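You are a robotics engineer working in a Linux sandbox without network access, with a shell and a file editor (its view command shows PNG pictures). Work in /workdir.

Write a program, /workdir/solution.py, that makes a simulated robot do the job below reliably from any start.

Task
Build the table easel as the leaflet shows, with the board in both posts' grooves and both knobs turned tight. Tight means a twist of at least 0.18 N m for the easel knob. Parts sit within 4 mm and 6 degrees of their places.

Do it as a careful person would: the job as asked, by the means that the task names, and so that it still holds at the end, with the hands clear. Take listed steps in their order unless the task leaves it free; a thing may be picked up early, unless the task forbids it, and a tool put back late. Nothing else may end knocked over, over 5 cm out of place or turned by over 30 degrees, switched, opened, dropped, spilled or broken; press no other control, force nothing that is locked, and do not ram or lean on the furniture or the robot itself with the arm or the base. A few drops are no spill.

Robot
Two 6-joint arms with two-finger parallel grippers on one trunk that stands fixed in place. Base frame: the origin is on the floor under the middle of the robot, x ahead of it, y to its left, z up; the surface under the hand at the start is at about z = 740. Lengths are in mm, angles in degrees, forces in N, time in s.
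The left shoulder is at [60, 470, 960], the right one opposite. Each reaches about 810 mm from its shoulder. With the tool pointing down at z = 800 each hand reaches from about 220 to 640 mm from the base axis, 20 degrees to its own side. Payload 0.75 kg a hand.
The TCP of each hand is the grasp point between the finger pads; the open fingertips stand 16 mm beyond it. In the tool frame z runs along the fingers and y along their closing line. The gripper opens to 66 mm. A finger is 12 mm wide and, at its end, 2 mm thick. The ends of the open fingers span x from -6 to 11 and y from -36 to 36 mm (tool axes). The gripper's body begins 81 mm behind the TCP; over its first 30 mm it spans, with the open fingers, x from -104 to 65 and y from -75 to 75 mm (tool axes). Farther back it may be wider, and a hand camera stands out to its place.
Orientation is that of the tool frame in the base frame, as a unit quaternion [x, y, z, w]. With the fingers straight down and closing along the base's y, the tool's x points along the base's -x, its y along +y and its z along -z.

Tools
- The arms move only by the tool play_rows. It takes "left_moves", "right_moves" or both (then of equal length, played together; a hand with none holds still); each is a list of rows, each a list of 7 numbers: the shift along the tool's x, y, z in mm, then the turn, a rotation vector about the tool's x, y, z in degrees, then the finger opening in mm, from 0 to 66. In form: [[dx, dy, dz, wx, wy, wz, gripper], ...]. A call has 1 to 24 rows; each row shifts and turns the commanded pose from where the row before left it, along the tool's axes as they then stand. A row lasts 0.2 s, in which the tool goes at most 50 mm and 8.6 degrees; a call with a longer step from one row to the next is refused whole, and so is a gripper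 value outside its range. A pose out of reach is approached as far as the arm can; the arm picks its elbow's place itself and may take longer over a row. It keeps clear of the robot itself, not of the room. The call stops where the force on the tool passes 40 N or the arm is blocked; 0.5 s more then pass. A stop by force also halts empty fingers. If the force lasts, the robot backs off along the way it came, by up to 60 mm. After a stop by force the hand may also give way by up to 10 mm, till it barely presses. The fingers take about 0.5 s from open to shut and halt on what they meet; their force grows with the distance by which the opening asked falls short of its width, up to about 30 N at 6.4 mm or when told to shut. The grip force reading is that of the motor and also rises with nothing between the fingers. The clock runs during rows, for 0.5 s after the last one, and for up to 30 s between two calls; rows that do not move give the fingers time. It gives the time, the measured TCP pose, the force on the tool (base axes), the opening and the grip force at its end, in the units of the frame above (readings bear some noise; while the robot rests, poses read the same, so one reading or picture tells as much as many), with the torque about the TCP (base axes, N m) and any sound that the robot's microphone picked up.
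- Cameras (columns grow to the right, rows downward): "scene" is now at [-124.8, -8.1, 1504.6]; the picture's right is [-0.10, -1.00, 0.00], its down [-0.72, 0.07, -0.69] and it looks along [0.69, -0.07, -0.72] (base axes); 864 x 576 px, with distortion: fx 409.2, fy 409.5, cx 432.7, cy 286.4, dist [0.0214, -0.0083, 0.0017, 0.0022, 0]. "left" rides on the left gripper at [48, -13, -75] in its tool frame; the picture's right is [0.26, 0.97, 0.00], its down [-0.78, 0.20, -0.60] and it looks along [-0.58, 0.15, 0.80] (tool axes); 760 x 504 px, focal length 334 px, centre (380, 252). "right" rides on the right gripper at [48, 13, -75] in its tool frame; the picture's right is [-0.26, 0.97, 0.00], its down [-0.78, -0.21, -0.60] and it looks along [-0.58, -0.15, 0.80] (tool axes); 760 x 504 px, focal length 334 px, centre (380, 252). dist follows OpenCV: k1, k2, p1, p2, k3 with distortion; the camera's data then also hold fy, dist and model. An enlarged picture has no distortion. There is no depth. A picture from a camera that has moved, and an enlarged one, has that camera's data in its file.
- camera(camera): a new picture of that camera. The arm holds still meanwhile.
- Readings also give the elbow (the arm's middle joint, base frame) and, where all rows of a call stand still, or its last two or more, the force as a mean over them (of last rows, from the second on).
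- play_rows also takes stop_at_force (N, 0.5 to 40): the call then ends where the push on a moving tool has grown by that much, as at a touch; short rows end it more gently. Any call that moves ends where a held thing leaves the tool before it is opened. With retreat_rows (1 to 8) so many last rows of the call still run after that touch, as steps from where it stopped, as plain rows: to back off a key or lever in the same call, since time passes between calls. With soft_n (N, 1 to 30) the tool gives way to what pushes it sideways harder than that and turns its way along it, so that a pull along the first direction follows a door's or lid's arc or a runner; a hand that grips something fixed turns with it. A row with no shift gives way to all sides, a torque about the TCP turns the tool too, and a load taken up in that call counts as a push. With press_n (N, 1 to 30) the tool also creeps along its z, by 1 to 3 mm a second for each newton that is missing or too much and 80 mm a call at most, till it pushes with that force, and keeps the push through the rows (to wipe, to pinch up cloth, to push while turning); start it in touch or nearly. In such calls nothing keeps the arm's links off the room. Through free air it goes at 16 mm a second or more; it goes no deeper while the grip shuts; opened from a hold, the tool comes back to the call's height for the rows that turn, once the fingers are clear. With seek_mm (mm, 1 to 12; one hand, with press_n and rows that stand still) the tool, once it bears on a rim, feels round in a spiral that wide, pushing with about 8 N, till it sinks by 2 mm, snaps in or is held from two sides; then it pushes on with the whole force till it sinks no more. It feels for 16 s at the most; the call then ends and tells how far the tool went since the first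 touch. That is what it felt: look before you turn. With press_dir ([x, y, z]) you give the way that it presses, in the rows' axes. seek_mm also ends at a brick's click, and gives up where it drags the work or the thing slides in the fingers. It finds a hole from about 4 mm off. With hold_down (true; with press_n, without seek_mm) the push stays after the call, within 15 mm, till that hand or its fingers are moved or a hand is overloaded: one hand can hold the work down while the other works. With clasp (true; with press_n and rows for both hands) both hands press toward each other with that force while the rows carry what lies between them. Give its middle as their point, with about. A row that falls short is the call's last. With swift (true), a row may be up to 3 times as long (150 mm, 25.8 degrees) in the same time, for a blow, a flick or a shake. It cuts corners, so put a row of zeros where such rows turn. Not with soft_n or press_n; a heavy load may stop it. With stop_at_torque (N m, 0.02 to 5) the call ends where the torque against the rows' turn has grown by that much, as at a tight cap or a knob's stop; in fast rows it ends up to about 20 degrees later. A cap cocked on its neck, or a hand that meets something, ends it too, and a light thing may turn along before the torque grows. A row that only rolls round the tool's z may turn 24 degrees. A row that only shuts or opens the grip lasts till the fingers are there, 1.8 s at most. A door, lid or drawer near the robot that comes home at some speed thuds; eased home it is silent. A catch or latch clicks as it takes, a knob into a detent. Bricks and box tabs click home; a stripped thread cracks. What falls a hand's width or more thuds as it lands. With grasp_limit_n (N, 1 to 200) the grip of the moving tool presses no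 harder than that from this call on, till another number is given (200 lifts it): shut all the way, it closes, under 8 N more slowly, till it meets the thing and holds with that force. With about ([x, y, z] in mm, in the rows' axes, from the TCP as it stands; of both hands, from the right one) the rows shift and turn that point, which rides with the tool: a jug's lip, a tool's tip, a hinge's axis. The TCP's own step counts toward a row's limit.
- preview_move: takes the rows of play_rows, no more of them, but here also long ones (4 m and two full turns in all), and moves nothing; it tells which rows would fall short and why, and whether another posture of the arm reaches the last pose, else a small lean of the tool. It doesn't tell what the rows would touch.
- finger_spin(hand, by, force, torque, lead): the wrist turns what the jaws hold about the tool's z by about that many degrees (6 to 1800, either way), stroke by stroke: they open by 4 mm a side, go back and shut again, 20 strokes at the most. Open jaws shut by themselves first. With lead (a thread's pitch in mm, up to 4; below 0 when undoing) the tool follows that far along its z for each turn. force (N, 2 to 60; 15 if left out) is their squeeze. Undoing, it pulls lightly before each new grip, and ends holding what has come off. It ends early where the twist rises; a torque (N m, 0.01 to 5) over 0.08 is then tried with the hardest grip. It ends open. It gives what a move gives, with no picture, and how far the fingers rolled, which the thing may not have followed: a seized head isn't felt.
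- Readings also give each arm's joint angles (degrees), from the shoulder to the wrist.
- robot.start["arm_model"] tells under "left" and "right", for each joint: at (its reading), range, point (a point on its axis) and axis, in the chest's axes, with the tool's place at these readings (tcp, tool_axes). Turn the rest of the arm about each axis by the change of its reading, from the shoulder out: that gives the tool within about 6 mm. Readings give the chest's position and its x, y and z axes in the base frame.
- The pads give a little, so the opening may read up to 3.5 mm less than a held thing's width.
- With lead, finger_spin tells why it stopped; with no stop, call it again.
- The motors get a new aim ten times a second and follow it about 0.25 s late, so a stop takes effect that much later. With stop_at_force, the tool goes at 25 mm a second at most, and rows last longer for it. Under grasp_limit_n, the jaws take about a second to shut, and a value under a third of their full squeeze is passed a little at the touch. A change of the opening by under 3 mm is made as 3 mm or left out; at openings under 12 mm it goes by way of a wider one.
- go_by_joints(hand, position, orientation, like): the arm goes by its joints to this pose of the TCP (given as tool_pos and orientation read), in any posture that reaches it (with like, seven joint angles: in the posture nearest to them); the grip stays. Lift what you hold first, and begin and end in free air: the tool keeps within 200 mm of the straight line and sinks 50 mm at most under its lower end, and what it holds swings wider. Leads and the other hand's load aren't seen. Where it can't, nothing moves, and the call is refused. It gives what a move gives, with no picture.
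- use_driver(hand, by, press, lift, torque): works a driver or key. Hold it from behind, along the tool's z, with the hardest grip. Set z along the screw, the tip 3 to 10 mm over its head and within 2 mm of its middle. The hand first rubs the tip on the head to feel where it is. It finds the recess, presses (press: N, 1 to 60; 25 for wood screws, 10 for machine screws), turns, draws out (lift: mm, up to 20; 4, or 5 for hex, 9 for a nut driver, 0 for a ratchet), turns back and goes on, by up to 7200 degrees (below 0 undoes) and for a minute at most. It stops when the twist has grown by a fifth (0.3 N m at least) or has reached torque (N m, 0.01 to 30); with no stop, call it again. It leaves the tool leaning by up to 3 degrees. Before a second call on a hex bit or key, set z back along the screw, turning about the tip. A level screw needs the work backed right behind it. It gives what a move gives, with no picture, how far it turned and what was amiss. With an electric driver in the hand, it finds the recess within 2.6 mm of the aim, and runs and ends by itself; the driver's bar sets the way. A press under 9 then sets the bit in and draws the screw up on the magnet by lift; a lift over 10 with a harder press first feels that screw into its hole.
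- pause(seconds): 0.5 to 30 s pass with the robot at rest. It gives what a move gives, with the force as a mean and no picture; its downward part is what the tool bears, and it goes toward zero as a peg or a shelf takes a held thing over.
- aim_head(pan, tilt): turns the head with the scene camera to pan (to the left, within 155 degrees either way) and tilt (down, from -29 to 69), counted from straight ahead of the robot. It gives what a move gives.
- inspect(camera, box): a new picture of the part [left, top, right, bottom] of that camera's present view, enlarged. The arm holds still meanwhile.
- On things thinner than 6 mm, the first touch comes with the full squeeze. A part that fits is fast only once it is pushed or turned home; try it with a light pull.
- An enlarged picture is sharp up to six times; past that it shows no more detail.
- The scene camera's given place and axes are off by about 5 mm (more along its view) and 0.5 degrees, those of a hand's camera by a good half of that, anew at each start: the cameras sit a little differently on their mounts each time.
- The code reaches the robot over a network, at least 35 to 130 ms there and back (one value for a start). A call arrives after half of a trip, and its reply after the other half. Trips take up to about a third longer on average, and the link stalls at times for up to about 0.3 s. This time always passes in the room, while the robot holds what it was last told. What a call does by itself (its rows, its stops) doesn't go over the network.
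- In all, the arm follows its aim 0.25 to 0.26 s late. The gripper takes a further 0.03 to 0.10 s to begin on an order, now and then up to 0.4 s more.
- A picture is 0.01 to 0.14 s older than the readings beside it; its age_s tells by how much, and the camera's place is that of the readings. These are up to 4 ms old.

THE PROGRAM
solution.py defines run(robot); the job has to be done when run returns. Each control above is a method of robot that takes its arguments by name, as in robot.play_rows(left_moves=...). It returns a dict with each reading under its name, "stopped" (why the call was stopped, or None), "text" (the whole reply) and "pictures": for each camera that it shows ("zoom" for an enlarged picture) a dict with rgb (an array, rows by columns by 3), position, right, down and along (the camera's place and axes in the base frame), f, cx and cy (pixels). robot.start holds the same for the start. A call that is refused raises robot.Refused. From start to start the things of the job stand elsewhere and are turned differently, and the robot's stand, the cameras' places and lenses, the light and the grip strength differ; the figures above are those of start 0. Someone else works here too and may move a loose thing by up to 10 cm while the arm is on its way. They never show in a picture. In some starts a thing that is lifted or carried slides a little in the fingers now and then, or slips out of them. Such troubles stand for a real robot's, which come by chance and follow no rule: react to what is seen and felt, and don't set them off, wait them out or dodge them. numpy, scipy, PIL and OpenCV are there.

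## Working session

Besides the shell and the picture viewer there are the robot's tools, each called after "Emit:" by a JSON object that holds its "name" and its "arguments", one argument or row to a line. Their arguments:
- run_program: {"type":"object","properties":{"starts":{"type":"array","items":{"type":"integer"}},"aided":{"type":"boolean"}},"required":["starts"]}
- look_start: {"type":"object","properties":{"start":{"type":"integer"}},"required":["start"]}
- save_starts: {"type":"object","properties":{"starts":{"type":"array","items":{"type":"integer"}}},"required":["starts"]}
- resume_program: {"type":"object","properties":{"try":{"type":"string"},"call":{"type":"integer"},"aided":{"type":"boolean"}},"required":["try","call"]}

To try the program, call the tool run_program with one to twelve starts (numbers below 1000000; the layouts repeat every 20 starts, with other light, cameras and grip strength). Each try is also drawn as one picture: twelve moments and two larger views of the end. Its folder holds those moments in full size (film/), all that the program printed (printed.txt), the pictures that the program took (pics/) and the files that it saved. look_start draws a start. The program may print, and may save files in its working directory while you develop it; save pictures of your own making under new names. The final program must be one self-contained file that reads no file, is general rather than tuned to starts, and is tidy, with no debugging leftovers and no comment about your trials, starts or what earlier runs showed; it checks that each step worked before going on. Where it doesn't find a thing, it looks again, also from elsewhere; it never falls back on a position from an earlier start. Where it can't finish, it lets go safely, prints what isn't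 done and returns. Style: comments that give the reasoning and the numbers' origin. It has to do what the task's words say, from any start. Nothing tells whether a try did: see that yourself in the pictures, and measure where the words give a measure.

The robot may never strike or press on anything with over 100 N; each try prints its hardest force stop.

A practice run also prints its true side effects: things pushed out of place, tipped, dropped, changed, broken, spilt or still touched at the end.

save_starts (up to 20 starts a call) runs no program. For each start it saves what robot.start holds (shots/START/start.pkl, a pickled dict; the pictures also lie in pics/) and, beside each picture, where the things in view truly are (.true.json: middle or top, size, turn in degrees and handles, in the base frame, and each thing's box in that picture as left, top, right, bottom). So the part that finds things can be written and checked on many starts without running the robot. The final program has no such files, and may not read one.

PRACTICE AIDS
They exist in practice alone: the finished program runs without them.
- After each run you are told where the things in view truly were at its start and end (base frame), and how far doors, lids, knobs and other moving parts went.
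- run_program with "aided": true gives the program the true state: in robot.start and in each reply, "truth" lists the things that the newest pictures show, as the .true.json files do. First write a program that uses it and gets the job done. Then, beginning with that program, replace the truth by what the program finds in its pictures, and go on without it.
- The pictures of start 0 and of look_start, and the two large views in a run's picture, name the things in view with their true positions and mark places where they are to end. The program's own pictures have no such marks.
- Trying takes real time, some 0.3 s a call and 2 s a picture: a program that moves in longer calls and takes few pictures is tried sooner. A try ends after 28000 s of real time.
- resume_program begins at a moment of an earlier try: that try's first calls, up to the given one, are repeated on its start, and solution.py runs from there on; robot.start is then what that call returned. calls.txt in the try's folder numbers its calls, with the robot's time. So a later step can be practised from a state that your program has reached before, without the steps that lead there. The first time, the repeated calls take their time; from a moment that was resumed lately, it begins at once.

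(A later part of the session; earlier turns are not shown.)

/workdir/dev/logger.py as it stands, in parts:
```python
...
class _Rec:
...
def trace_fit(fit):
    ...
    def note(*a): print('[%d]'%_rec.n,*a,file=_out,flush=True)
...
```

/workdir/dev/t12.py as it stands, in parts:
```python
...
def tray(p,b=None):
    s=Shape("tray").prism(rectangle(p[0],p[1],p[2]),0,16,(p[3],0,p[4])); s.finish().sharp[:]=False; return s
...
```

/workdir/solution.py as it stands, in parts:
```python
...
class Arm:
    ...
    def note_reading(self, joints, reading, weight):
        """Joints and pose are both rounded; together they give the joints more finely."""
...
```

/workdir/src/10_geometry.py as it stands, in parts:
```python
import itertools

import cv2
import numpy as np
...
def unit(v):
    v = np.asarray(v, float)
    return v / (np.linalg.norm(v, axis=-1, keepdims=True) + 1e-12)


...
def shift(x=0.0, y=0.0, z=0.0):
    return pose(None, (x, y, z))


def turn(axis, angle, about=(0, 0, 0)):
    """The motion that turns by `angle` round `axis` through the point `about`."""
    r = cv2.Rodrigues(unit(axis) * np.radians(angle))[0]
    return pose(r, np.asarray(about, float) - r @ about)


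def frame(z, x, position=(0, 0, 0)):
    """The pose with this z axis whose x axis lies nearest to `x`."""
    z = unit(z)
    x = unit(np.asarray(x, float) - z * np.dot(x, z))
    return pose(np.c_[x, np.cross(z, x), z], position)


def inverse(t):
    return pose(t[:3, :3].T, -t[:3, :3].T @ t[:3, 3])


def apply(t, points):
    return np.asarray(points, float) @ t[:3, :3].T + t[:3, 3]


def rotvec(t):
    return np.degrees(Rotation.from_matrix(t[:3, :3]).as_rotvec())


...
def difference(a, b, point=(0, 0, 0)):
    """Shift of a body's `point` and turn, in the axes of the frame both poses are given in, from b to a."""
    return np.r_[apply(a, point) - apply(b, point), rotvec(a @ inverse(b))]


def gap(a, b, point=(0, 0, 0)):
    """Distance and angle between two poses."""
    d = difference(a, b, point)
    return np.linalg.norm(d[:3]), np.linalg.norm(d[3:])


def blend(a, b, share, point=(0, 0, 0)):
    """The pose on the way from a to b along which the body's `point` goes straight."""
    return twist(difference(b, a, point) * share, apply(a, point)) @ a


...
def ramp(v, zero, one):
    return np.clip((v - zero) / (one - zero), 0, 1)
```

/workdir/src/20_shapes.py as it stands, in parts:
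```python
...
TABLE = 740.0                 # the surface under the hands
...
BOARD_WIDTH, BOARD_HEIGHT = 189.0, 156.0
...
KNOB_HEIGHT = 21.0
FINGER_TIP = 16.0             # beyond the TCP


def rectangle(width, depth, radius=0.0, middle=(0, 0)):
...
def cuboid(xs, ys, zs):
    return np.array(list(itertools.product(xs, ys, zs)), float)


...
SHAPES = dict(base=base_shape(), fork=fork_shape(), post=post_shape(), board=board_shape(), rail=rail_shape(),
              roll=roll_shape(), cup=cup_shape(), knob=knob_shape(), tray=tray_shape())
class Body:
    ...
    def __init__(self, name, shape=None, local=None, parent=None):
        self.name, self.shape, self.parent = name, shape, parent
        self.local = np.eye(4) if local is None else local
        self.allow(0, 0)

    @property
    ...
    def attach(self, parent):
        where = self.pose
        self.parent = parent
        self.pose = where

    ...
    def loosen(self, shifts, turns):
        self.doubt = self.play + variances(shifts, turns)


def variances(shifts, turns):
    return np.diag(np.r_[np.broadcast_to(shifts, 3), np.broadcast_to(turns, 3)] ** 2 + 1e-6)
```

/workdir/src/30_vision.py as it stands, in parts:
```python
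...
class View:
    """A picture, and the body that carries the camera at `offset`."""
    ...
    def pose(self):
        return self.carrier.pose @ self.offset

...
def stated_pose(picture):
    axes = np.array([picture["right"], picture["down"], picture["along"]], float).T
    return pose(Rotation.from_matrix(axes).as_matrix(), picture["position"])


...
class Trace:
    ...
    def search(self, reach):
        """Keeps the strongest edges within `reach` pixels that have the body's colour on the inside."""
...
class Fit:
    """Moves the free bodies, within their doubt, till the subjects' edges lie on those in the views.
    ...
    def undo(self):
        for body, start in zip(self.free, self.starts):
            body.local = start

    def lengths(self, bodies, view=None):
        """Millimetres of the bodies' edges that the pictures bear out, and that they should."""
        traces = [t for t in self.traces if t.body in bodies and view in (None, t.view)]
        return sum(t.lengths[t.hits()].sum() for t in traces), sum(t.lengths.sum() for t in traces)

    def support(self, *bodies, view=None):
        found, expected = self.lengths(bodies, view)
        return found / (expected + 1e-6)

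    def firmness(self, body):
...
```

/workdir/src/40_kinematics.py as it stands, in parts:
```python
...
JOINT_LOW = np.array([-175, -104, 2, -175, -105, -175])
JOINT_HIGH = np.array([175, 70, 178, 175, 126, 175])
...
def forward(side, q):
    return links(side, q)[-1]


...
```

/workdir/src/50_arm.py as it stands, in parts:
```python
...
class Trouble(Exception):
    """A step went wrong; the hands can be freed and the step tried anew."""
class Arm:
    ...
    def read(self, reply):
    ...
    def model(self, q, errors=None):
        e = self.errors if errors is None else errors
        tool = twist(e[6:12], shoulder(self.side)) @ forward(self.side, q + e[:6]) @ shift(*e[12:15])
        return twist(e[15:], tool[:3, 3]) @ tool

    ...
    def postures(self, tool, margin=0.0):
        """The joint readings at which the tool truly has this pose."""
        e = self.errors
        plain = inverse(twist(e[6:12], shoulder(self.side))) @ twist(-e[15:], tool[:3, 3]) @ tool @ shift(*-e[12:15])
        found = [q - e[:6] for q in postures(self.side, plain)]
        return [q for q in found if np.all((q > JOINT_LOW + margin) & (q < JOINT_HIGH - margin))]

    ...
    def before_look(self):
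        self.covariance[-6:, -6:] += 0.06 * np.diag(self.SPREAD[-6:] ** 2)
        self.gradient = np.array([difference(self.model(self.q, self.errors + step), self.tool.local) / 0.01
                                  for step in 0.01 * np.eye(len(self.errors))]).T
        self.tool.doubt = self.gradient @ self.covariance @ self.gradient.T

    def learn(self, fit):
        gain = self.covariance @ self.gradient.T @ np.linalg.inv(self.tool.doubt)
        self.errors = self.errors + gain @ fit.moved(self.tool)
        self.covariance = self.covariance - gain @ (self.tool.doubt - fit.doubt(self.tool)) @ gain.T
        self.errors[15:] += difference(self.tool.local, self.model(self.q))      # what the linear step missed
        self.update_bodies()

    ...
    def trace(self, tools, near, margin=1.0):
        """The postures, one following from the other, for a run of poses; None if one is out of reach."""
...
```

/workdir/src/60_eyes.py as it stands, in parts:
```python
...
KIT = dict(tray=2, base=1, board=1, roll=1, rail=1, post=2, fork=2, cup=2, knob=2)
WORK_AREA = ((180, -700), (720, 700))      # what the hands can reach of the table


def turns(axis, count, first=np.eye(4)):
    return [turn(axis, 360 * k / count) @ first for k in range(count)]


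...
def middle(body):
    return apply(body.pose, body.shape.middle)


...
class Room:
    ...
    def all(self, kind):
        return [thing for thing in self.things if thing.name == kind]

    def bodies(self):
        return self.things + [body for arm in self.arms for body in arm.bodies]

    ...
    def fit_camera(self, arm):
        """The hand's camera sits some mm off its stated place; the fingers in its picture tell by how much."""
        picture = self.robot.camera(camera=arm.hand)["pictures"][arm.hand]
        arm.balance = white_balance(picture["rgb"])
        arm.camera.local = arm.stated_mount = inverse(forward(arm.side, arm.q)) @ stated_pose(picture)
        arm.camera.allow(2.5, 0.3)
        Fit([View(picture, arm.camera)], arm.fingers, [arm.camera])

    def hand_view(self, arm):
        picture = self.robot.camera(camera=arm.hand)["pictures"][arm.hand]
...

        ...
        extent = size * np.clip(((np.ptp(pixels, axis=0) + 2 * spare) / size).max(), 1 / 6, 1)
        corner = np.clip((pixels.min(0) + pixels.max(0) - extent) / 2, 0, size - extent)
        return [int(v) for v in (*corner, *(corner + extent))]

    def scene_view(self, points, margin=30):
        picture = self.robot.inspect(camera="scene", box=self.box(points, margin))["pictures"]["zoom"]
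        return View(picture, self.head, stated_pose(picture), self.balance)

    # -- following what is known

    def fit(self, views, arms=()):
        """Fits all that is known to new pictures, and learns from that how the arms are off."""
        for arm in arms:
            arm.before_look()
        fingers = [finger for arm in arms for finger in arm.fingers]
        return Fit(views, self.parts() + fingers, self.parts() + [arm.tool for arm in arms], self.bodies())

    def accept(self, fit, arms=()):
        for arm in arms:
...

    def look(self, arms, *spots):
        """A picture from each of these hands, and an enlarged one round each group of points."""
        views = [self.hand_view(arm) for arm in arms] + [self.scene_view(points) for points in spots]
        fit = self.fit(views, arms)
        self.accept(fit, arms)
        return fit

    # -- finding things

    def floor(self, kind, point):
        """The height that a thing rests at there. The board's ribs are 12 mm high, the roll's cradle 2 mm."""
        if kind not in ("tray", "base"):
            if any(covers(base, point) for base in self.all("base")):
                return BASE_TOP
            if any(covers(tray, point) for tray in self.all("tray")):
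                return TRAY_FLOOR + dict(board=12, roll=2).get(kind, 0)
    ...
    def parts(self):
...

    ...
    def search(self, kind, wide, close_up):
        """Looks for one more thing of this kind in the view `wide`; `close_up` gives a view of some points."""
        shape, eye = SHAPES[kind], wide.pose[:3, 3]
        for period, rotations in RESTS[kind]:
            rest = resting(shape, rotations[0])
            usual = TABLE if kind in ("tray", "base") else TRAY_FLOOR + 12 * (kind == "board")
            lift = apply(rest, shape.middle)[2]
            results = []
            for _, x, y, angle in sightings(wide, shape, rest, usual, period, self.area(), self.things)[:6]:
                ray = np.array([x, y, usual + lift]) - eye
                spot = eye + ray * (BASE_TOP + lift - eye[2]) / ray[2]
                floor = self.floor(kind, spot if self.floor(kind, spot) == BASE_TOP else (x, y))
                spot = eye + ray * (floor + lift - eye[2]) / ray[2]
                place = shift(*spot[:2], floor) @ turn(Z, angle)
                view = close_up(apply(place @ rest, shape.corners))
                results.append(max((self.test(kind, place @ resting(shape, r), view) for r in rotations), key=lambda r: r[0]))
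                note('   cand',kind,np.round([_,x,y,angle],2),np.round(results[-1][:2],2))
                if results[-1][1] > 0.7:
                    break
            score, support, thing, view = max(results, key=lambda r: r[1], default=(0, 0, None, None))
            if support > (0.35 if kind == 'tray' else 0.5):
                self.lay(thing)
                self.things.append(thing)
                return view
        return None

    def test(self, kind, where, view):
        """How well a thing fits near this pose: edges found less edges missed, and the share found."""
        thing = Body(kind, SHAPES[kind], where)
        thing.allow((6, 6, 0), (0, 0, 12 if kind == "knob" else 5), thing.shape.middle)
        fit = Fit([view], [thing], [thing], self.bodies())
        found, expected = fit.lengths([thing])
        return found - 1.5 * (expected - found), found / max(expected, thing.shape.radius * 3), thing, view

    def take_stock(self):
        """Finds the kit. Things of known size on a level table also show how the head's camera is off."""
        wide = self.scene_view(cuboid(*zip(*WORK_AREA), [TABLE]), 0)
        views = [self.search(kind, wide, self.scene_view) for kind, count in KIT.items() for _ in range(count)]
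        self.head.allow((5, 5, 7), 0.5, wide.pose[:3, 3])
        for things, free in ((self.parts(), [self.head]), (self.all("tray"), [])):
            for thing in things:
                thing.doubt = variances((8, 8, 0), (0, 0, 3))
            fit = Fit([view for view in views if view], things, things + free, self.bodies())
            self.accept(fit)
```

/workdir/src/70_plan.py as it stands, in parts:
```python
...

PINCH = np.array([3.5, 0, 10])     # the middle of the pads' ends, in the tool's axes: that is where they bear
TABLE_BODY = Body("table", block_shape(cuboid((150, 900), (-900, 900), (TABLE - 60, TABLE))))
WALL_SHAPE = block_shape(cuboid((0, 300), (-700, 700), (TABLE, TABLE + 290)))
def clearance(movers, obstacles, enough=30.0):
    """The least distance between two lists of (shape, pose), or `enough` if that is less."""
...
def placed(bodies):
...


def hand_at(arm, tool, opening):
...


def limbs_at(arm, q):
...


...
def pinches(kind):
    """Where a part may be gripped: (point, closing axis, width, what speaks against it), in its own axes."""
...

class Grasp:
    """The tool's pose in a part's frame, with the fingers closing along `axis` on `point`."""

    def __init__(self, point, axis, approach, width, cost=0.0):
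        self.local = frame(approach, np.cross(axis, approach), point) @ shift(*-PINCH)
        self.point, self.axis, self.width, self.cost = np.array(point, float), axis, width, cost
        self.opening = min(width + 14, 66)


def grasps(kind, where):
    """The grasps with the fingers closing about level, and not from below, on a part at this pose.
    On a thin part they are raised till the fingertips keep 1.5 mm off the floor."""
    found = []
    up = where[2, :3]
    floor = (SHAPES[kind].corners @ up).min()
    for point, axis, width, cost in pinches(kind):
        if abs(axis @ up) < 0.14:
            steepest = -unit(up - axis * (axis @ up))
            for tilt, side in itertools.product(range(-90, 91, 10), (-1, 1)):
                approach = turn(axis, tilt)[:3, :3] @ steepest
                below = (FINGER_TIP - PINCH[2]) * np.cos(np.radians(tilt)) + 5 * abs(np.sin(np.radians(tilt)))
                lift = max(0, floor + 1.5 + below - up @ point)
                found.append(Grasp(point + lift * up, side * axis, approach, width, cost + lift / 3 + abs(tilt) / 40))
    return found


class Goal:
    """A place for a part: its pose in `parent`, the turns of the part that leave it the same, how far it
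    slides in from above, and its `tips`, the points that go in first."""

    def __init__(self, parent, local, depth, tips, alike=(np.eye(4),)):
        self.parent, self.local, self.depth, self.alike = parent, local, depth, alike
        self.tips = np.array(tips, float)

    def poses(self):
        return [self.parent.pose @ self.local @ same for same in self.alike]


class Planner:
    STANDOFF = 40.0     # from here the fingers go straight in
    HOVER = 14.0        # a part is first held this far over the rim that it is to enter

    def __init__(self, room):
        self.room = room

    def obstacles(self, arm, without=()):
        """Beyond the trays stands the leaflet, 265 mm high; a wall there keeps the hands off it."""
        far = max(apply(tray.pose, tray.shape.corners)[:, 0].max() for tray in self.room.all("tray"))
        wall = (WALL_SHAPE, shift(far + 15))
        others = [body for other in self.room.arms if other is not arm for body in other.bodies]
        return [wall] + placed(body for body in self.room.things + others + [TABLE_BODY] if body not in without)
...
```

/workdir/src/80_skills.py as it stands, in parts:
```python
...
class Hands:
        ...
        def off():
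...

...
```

```bash
cd /workdir && python3 - <<'E'
p='src/60_eyes.py'; s=open(p).read()
s=s.replace('''        arm.camera.local = arm.stated_mount = inverse(forward(arm.side, arm.q)) @ stated_pose(picture)
''','''        arm.camera.local = inverse(forward(arm.side, arm.q)) @ stated_pose(picture)
''').replace('''        picture = self.robot.camera(camera=arm.hand)["pictures"][arm.hand]
        arm.note_reading(arm.q, stated_pose(picture) @ inverse(arm.stated_mount), 0.1)
        return View(picture, arm.camera, balance=arm.balance)
''','''        return View(self.robot.camera(camera=arm.hand)["pictures"][arm.hand], arm.camera, balance=arm.balance)
''')
a=s.index("    # -- following what is known"); b=s.index("    # -- finding things")
s=s[:a]+'''    def wide_view(self):
        return self.scene_view(cuboid(*zip(*WORK_AREA), [TABLE]), 0)

    # -- following what is known

    def fit(self, views, arms=()):
        """Fits all parts, and the hands that took pictures, to these views."""
        fingers = [finger for arm in arms for finger in arm.fingers]
        return Fit(views, self.parts() + fingers, self.parts() + [arm.tool for arm in arms], self.bodies())

    def look(self, arms, spots=(), wanted=()):
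        """Takes a picture from each of these hands and an enlarged one round each group of points, and learns
        from them where things are and how the arms are off. The `wanted` things have to show where expected."""
        views = [self.hand_view(arm) for arm in arms] + [self.scene_view(points) for points in spots]
        for arm in arms:
            arm.before_look()
        fit = self.fit(views, arms)
        astray = [thing for thing in wanted if fit.firmness(thing) < FIRM]
        if astray:
            trace_fit(fit, "astray")
            fit.undo()
            for thing in astray:
                self.refind(thing, views)
            fit = self.fit(views, arms)
        trace_fit(fit)
        for thing in astray:
            if fit.firmness(thing) < FIRM:
                fit.undo()
                raise Trouble(f"the {thing.name} isn't where it was expected")
        for arm in arms:
            arm.learn(fit)
        for thing in self.things:
            if fit.lengths([thing])[0] > 40:
                thing.doubt = thing.play

    def refind(self, thing, views):
        """Tries poses round the expected one: a held part slides and swings between the pads, a loose one
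        shifts on its floor, and one that was let go over its place drops into it."""
        holder = next((arm for arm in self.arms if arm.held is thing), None)
        if holder:
            down = -holder.tool.pose[2, :3] * (1, 0, 1)
            guesses = [shift(*down * slide) @ turn(Y, swing, PINCH) @ thing.local
                       for slide in (-5, 0, 6, 12) for swing in (0, -7, 7, -15, 15, -25, 25)]
            doubt = variances((3, 0.5, 3), (1.5, 4, 1.5))
        else:
            guesses = [shift(x, y) @ thing.local for x, y in itertools.product((0, -9, 9), repeat=2)] + thing.guesses
            doubt = variances((4, 4, 2), (2, 2, 4))
        results = []
        for guess in guesses:
            thing.local, thing.doubt = guess, doubt
            fit = Fit(views, [thing], [thing], self.bodies())
            results.append((fit.score(thing), thing.local, fit.firmness(thing) * (fit.lengths([thing])[0] > 20)))
        _, best, firmness = max(results, key=lambda result: result[0])
        note("   refind", thing.name, round(firmness, 2), difference(best, guesses[len(guesses) // 4 * bool(holder)], thing.pivot))
        thing.local = best if firmness >= FIRM else guesses[len(guesses) // 4 * bool(holder)]
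        thing.loosen(1, 1)
        return firmness >= FIRM

    def review(self):
        """With the arms out of the way: what isn't where it was thought to be is looked for anew."""
        wide = self.wide_view()
        trays = self.all("tray")
        Fit([wide], trays, trays, self.bodies()) if trays else None
        fit = self.fit([wide])
        trace_fit(fit)
        doubtful = [part for part in self.parts() if fit.firmness(part) < 1.3 * FIRM]
        fit.undo()      # the wide picture is too coarse to improve on the closer ones
        for part in doubtful:
            if not self.refind(part, [self.scene_view(apply(part.pose, part.shape.corners))]):
                self.forget(part)
        self.complete(wide, self.scene_view)

    def forget(self, part):
        note("   lost", part.name, middle(part))
        for thing in self.things:
            if thing.parent is part:
                thing.attach(None)
        self.things.remove(part)

    def missing(self):
        return [kind for kind, count in KIT.items() for _ in range(count - len(self.all(kind)))]

    def complete(self, wide, close_up):
        return [self.search(kind, wide, close_up) for kind in self.missing()]

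'''+s[b:]
s=s.replace('''        found, expected = fit.lengths([thing])
        return found - 1.5 * (expected - found), found / max(expected, thing.shape.radius * 3), thing, view
''','''        found, expected = fit.lengths([thing])
        return fit.score(thing), found / max(expected, thing.shape.radius * 3), thing, view
''').replace('''"""How well a thing fits near this pose: edges found less edges missed, and the share found."""''','''"""How well a thing fits near this pose: its score, and the share of its edges that is found."""''')
s=s.replace('''        wide = self.scene_view(cuboid(*zip(*WORK_AREA), [TABLE]), 0)
        views = [self.search(kind, wide, self.scene_view) for kind, count in KIT.items() for _ in range(count)]
''','''        wide = self.wide_view()
        views = [view for view in self.complete(wide, self.scene_view) if view]
''').replace('''            fit = Fit([view for view in views if view], things, things + free, self.bodies())
            self.accept(fit)''','''            fit = Fit(views, things, things + free, self.bodies())
            trace_fit(fit)
        for thing in self.things:
            thing.doubt = thing.play''')
s=s.replace("note('   cand',kind,np.round([_,x,y,angle],2),np.round(results[-1][:2],2))",'note("   cand", kind, np.round([_, x, y, angle], 2), np.round(results[-1][:2], 2))')
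s=s.replace('''of the table

''','''of the table
FIRM = 0.4      # of a thing that is where it should be, about twice this share of edges is found; of others half

''',1)
open(p,'w').write(s)

p='src/30_vision.py'; s=open(p).read()
s=s.replace('''    def support(self, *bodies, view=None):
        found, expected = self.lengths(bodies, view)
        return found / (expected + 1e-6)
''','''    def score(self, body):
        """Edges found less edges missed, to choose between poses."""
        found, expected = self.lengths([body])
        return found - 1.5 * (expected - found)
''').replace("def lengths(self, bodies, view=None):","def lengths(self, bodies):").replace(" and view in (None, t.view)]","]")
open(p,'w').write(s)

p='src/20_shapes.py'; s=open(p).read()
s=s.replace('''FINGER_TIP = 16.0             # beyond the TCP
''','''FINGER_TIP = 16.0             # beyond the TCP
PINCH = np.array([3.5, 0, 10])    # the middle of the pads' ends, in the tool's axes: that is where they bear
''').replace('''        self.local = np.eye(4) if local is None else local
''','''        self.local = np.eye(4) if local is None else local
        self.guesses = []             # other poses that it may have taken
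''')
open(p,'w').write(s)

p='src/70_plan.py'; s=open(p).read()
s=s.replace('''PINCH = np.array([3.5, 0, 10])     # the middle of the pads' ends, in the tool's axes: that is where they bear
''','')
a=s.index("class Grasp:")
s=s[:a]+'''class Grasp:
    """The tool's pose in a part's frame, with the fingers closing along `axis` on `point`."""

    def __init__(self, point, axis, approach, width, cost=0.0, spare=14):
        self.local = frame(approach, np.cross(axis, approach), point) @ shift(*-PINCH)
        self.point, self.axis, self.width, self.cost = np.array(point, float), axis, width, cost
        self.opening = min(width + spare, 66)

    def approach(self, where):
        """The tool's poses from the standoff to the grasp on a part at this pose."""
        return [where @ self.local @ shift(0, 0, -STANDOFF * share) for share in (1, 0.5, 0)]


class Scoop(Grasp):
    """The board lies on ribs, and the hand is too wide to take it level. So the lower finger is slid under a
    long edge and lifts it, with the other edge on the floor, till the board slopes as the fingers do."""
    BITE = 17.0       # of the board between the fingers: at a slope of 42 degrees that fills the gap under it
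    PITCH = 42.0      # any flatter, and the gripper's body meets the tray's rim

    def __init__(self, where, edge, offset, skew, side):
        point = (offset, 0, edge * (BOARD_HEIGHT / 2 - self.BITE + FINGER_TIP - PINCH[2]))
        inward = turn(Y, skew)[:3, :3] @ (-edge * Z)
        super().__init__(point, side * Y, inward, 4, abs(offset) / 12 + abs(skew) / 10, spare=26)
        self.edge = edge
        self.slope = np.degrees(np.arcsin(np.sin(np.radians(self.PITCH)) / np.cos(np.radians(skew))))

    def tipped(self, where, slope):
        """The board's pose with its far edge on the floor, 14 mm below its middle."""
        out = where[:3, 2] * self.edge
        return shift(0, 0, -12) @ turn(np.cross(out, Z), slope, where[:3, 3] - out * BOARD_HEIGHT / 2) @ where

    def approach(self, where):
        """Down to the floor before the edge, in under it, and up along the edge's arc."""
        last = self.tipped(where, self.slope) @ self.local
        lower = -np.sign(last[2, 1])
        pad = np.array([PINCH[0], lower * self.opening / 2, FINGER_TIP - self.BITE])
        rim = apply(self.local, pad * (1, 0, 1))
        level = frame(last[:3, 2], last[:3, 0] * (1, 1, 0) - last[:3, 2] * (1, 1, 0) * (last[:2, 0] @ last[:2, 2])
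                      / (last[:2, 2] @ last[:2, 2]))
        first = shift(*apply(where, rim) - 0.5 * Z * 0 + 0.5 * Z) @ level @ shift(*-pad)
        before = shift(*-22 * unit(last[:3, 2] * (1, 1, 0))) @ first
        tools = [shift(0, 0, STANDOFF) @ before, before, first]
        # The closing fingers lift the edge by half the opening, which adds 5 degrees.
        for share in np.linspace(0, 1, 7)[1:]:
            spot = apply(self.tipped(where, 5 + share * (self.slope - 10)), rim)
            tools.append(shift(*spot) @ pose(blend(level, last, share)[:3, :3]) @ shift(*-pad))
        return tools


def grasps(kind, where):
    """The grasps with the fingers closing about level, and not from below, on a part at this pose.
    On a thin part they are raised till the fingertips keep 1.5 mm off the floor."""
    if kind == "board":
        return [Scoop(where, *choice) for choice in
                itertools.product((-1, 1), range(-30, 31, 15), range(-32, 33, 8), (-1, 1))]
    found = []
    up = where[2, :3]
    floor = (SHAPES[kind].corners @ up).min()
    for point, axis, width, cost in pinches(kind):
        if abs(axis @ up) < 0.14:
            steepest = -unit(up - axis * (axis @ up))
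            for tilt, side in itertools.product(range(-90, 91, 5 if kind == "fork" else 10), (-1, 1)):
                approach = turn(axis, tilt)[:3, :3] @ steepest
                below = (FINGER_TIP - PINCH[2]) * np.cos(np.radians(tilt)) + 5 * abs(np.sin(np.radians(tilt)))
                lift = max(0, floor + 1.5 + below - up @ point)
                found.append(Grasp(point + lift * up, side * axis, approach, width, cost + lift / 3 + abs(tilt) / 40,
                                   12 if kind == "fork" else 14))
    return found


def knob_grasps(where):
    """From straight above with the tool's own axis on the knob's, so that the wrist can spin it."""
    return [Grasp((*(t[:2, 0] * PINCH[0]), 15), -t[:3, 1], -Z, 30) for t in turns(Z, 6)] if where[2, 2] > 0.9 else []


class Goal:
    """A place for a part: its pose in `parent`, the turns of the part that leave it the same, how far it
    slides in from above, and its `tips`, the points that go in first. `part` is what has been put there."""

    def __init__(self, title, kind, parent, local, depth, tips=((0, 0, 0),), alike=(np.eye(4),)):
        self.title, self.kind, self.parent, self.local = title, kind, parent, local
        self.depth, self.tips, self.alike = depth, np.array(tips, float), alike
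        self.part = None

    def poses(self):
        return [self.parent.pose @ self.local @ same for same in self.alike]

    def nearest(self, where):
        """The pose here that is most like `where`; a round part keeps its spin."""
        end = min(self.poses(), key=lambda end: gap(end, where)[1])
        return end @ turn(Z, rotvec(inverse(end) @ where)[2]) if self.kind in ("roll", "cup", "knob") else end


Plan = namedtuple("Plan", "cost arm part grasp start goal end arrival")


class Planner:
    def __init__(self, room):
        self.room = room

    def obstacles(self, arm, without=()):
        """Beyond the trays stands the leaflet, 265 mm high; a wall there keeps the hands off it."""
        far = max(apply(tray.pose, tray.shape.corners)[:, 0].max() for tray in self.room.all("tray"))
        wall = (WALL_SHAPE, shift(far + 15))
        others = [body for other in self.room.arms if other is not arm for body in other.bodies]
        return [wall] + placed(body for body in self.room.things + others + [TABLE_BODY] if body not in without)

    def way(self, arm, goal):
        """Postures through which the arm gets to `goal` by its joints. Where it can't go straight, it is
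        raised at the shoulder or folded at the elbow on the way; failing that, detours are drawn by lot.
        The way keeps 22 mm from everything, but near its ends only as much as they have."""
        obstacles = self.obstacles(arm, [arm.held])

        def room_at(q):
            tool = arm.model(q)
            load = [(arm.held.shape, tool @ arm.held.local)] if arm.held else []
            return clearance(hand_at(arm, tool, arm.opening) + limbs_at(arm, q) + load, obstacles, 22)

        ends = [(arm.tool.pose, room_at(arm.q)), (arm.model(goal), room_at(goal))]
        known = {}

        def free(a, b, slack):
            count = int(np.abs(b - a) @ (10, 10, 8, 5, 6, 3) / 22) + 2     # mm that the hand goes for a degree
            for share in sorted(np.arange(1, count + 1) / count, key=lambda s: abs(s - 0.5)):
                q = a + (b - a) * share
                needed = min([22] + [room - 1.5 + 0.25 * max(0, gap(arm.model(q), tool)[0] - slack) for tool, room in ends])
                if q.tobytes() not in known:
                    known[q.tobytes()] = room_at(q) if np.all((q > JOINT_LOW) & (q < JOINT_HIGH)) else -np.inf
                if known[q.tobytes()] < needed:
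                    return False
            return True

        def escapes(q):
            """Straight up, and straight back along the fingers and then up."""
            tool = arm.model(q)
            runs = [[shift(0, 0, 70) @ tool], [shift(0, 0, 15) @ tool @ shift(0, 0, -60)]]
            return [[]] + [run for run in (arm.trace(run, q) for run in runs) if run]

        lifts = [size * np.array(way) for size in (7, 14, 24, 36) for way in ((0, -1, 0, 0, 1, 0), (0, -1.3, 0.8, 0, 0.5, 0))]
        lot = np.random.default_rng(0)
        detours = []
        for out, back in itertools.product(escapes(arm.q), escapes(goal)):
            a, b = [arm.q, *out][-1], [goal, *back][-1]
            middles = [[]] + [vias for lift in lifts for vias in ([a + lift], [b + lift], [a + lift, b + lift])]
            middles += [[a + u, (a + b) / 2 + lifts[-1] + lot.normal(0, (15, 10, 15, 30, 25, 30)), b + v]
                        for u, v in lot.choice(lifts, (8, 2))]
            detours += [[arm.q, *out, *vias, *back, goal] for vias in middles]
        detours.sort(key=lambda path: np.abs(np.diff(path, axis=0)).sum() + 25 * len(path))
        for slack, path in itertools.product((25, 120), detours):
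            if all(free(a, b, slack) for a, b in zip(path, path[1:])):
                return path[1:]
        raise Trouble(f"no free way for the {arm.hand} arm")

    def reach(self, arm, tools):
        """The least strain with which the arm goes through these poses, and its posture at the first."""
        best = (np.inf, None)
        for q in arm.postures(tools[0], 4):
            path = arm.trace(tools, q, 4)
            if path and np.abs(np.diff(path, axis=0)).max() < 45:
                best = min(best, (max(map(strain, path)), q), key=lambda b: b[0])
        return best

    def room_for(self, arm, q, tools, opening, obstacles):
        """Clearance of the hand on a run of poses. The fingertips are well known and may come nearer."""
        least = np.inf
        for tool, q in zip(tools, arm.trace(tools, q)):
            hand = hand_at(arm, tool, opening)
            least = min(least, clearance(hand[:1] + limbs_at(arm, q), obstacles, 14) - 4, clearance(hand[1:], obstacles, 8) + 2)
            if least < TIGHT:
                break
        return least

    def unseen(self, arm, tool, points):
        """The share of these points that lie outside the picture of the hand's camera."""
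        x, y, z = apply(inverse(tool @ arm.camera.local), points).T
        return np.mean((np.abs(x) > 1.05 * z) | (np.abs(y) > 0.7 * z))

    def setting(self, tool, goal):
        """The tool's poses from over the goal down to it and back off it."""
        return [shift(0, 0, goal.depth + HOVER) @ tool, shift(0, 0, goal.depth / 2) @ tool, tool,
                tool @ shift(0, 0, -STANDOFF / 2), tool @ shift(0, 0, -STANDOFF)]

    def transfer(self, part, start, rise, goal, options=None):
        """The best plan to take a part from the pose `start`, out of which it has to rise so far, to a goal.
        If it is in a hand already, only its pose at the goal is left to choose."""
        plans = []
        holder = next((arm for arm in self.room.arms if arm.held is part), None)

        def taking(grasp):
            tools = grasp.approach(start)
            return tools + [shift(0, 0, rise) @ tools[-1]]

        for arm in [holder] if holder else self.room.arms:
            tried = {}      # on a round part many grasps and turns come to the same pose of the hand
            for grasp in [arm.grasp] if holder else grasps(part.name, start) if options is None else options:
                cost, q = (0, arm.q) if holder else self.reach(arm, taking(grasp))
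                for end in goal.poses() if q is not None else ():
                    tool = end @ grasp.local
                    if tool[2, 2] < 0.1 + 0.3 * bool(holder):
                        key = (tool.round(1) + 0).tobytes()
                        if key not in tried:
                            more, there = self.reach(arm, self.setting(tool, goal))
                            tried[key] = more + 4 * self.unseen(arm, tool, apply(end, goal.tips)), there
                        more, there = tried[key]
                        if there is not None:
                            plans.append(Plan(grasp.cost + cost + more, arm, part, grasp, q, goal, end, there))
        best, known = None, {}
        for plan in sorted(plans, key=lambda plan: plan.cost):
            if best and plan.cost >= best.cost:
                break
            arm, grasp = plan.arm, plan.grasp
            obstacles = self.obstacles(arm, [part])
            if (arm, grasp) not in known:
                own = clearance(hand_at(arm, grasp.local, grasp.opening), [(part.shape, np.eye(4))])
                known[arm, grasp] = np.inf if holder else (own > 2.5) * self.room_for(
                    arm, plan.start, taking(grasp), grasp.opening, obstacles)
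            least = known[arm, grasp]
            if least > TIGHT:
                tools = self.setting(plan.end @ grasp.local, goal)
                least = min(least, self.room_for(arm, plan.arrival, tools, grasp.opening, obstacles))
            plan = plan._replace(cost=plan.cost + 6 * ramp(least, 8, TIGHT) ** 2)
            if least > TIGHT and (best is None or plan.cost < best.cost):
                best = plan
        return best
'''
s=s.replace('''TABLE_BODY =''','''STANDOFF = 40.0     # from here the fingers go straight in
HOVER = 14.0        # a part is first held this far over the rim that it is to enter
TIGHT = 1.0         # the least clearance that a plan may have
TABLE_BODY =''',1)
s=s.replace('''        level = frame(last[:3, 2], last[:3, 0] * (1, 1, 0) - last[:3, 2] * (1, 1, 0) * (last[:2, 0] @ last[:2, 2])
                      / (last[:2, 2] @ last[:2, 2]))
        first = shift(*apply(where, rim) - 0.5 * Z * 0 + 0.5 * Z) @ level @ shift(*-pad)
''','''        across = np.cross(last[:3, 2], Z)
        level = frame(last[:3, 2], across * np.sign(across @ last[:3, 0]))
        first = shift(*apply(where, rim) + 0.5 * Z) @ level @ shift(*-pad)
''').replace("def __init__(self, where, edge, offset, skew, side):","def __init__(self, edge, offset, skew, side):").replace("Scoop(where, *choice)","Scoop(*choice)")
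open(p,'w').write(s)
p='src/10_geometry.py'; s=open(p).read()
s=s.replace("import itertools\n","import itertools\nfrom collections import namedtuple\n",1); open(p,'w').write(s)
E
```

```text
(no output)
```

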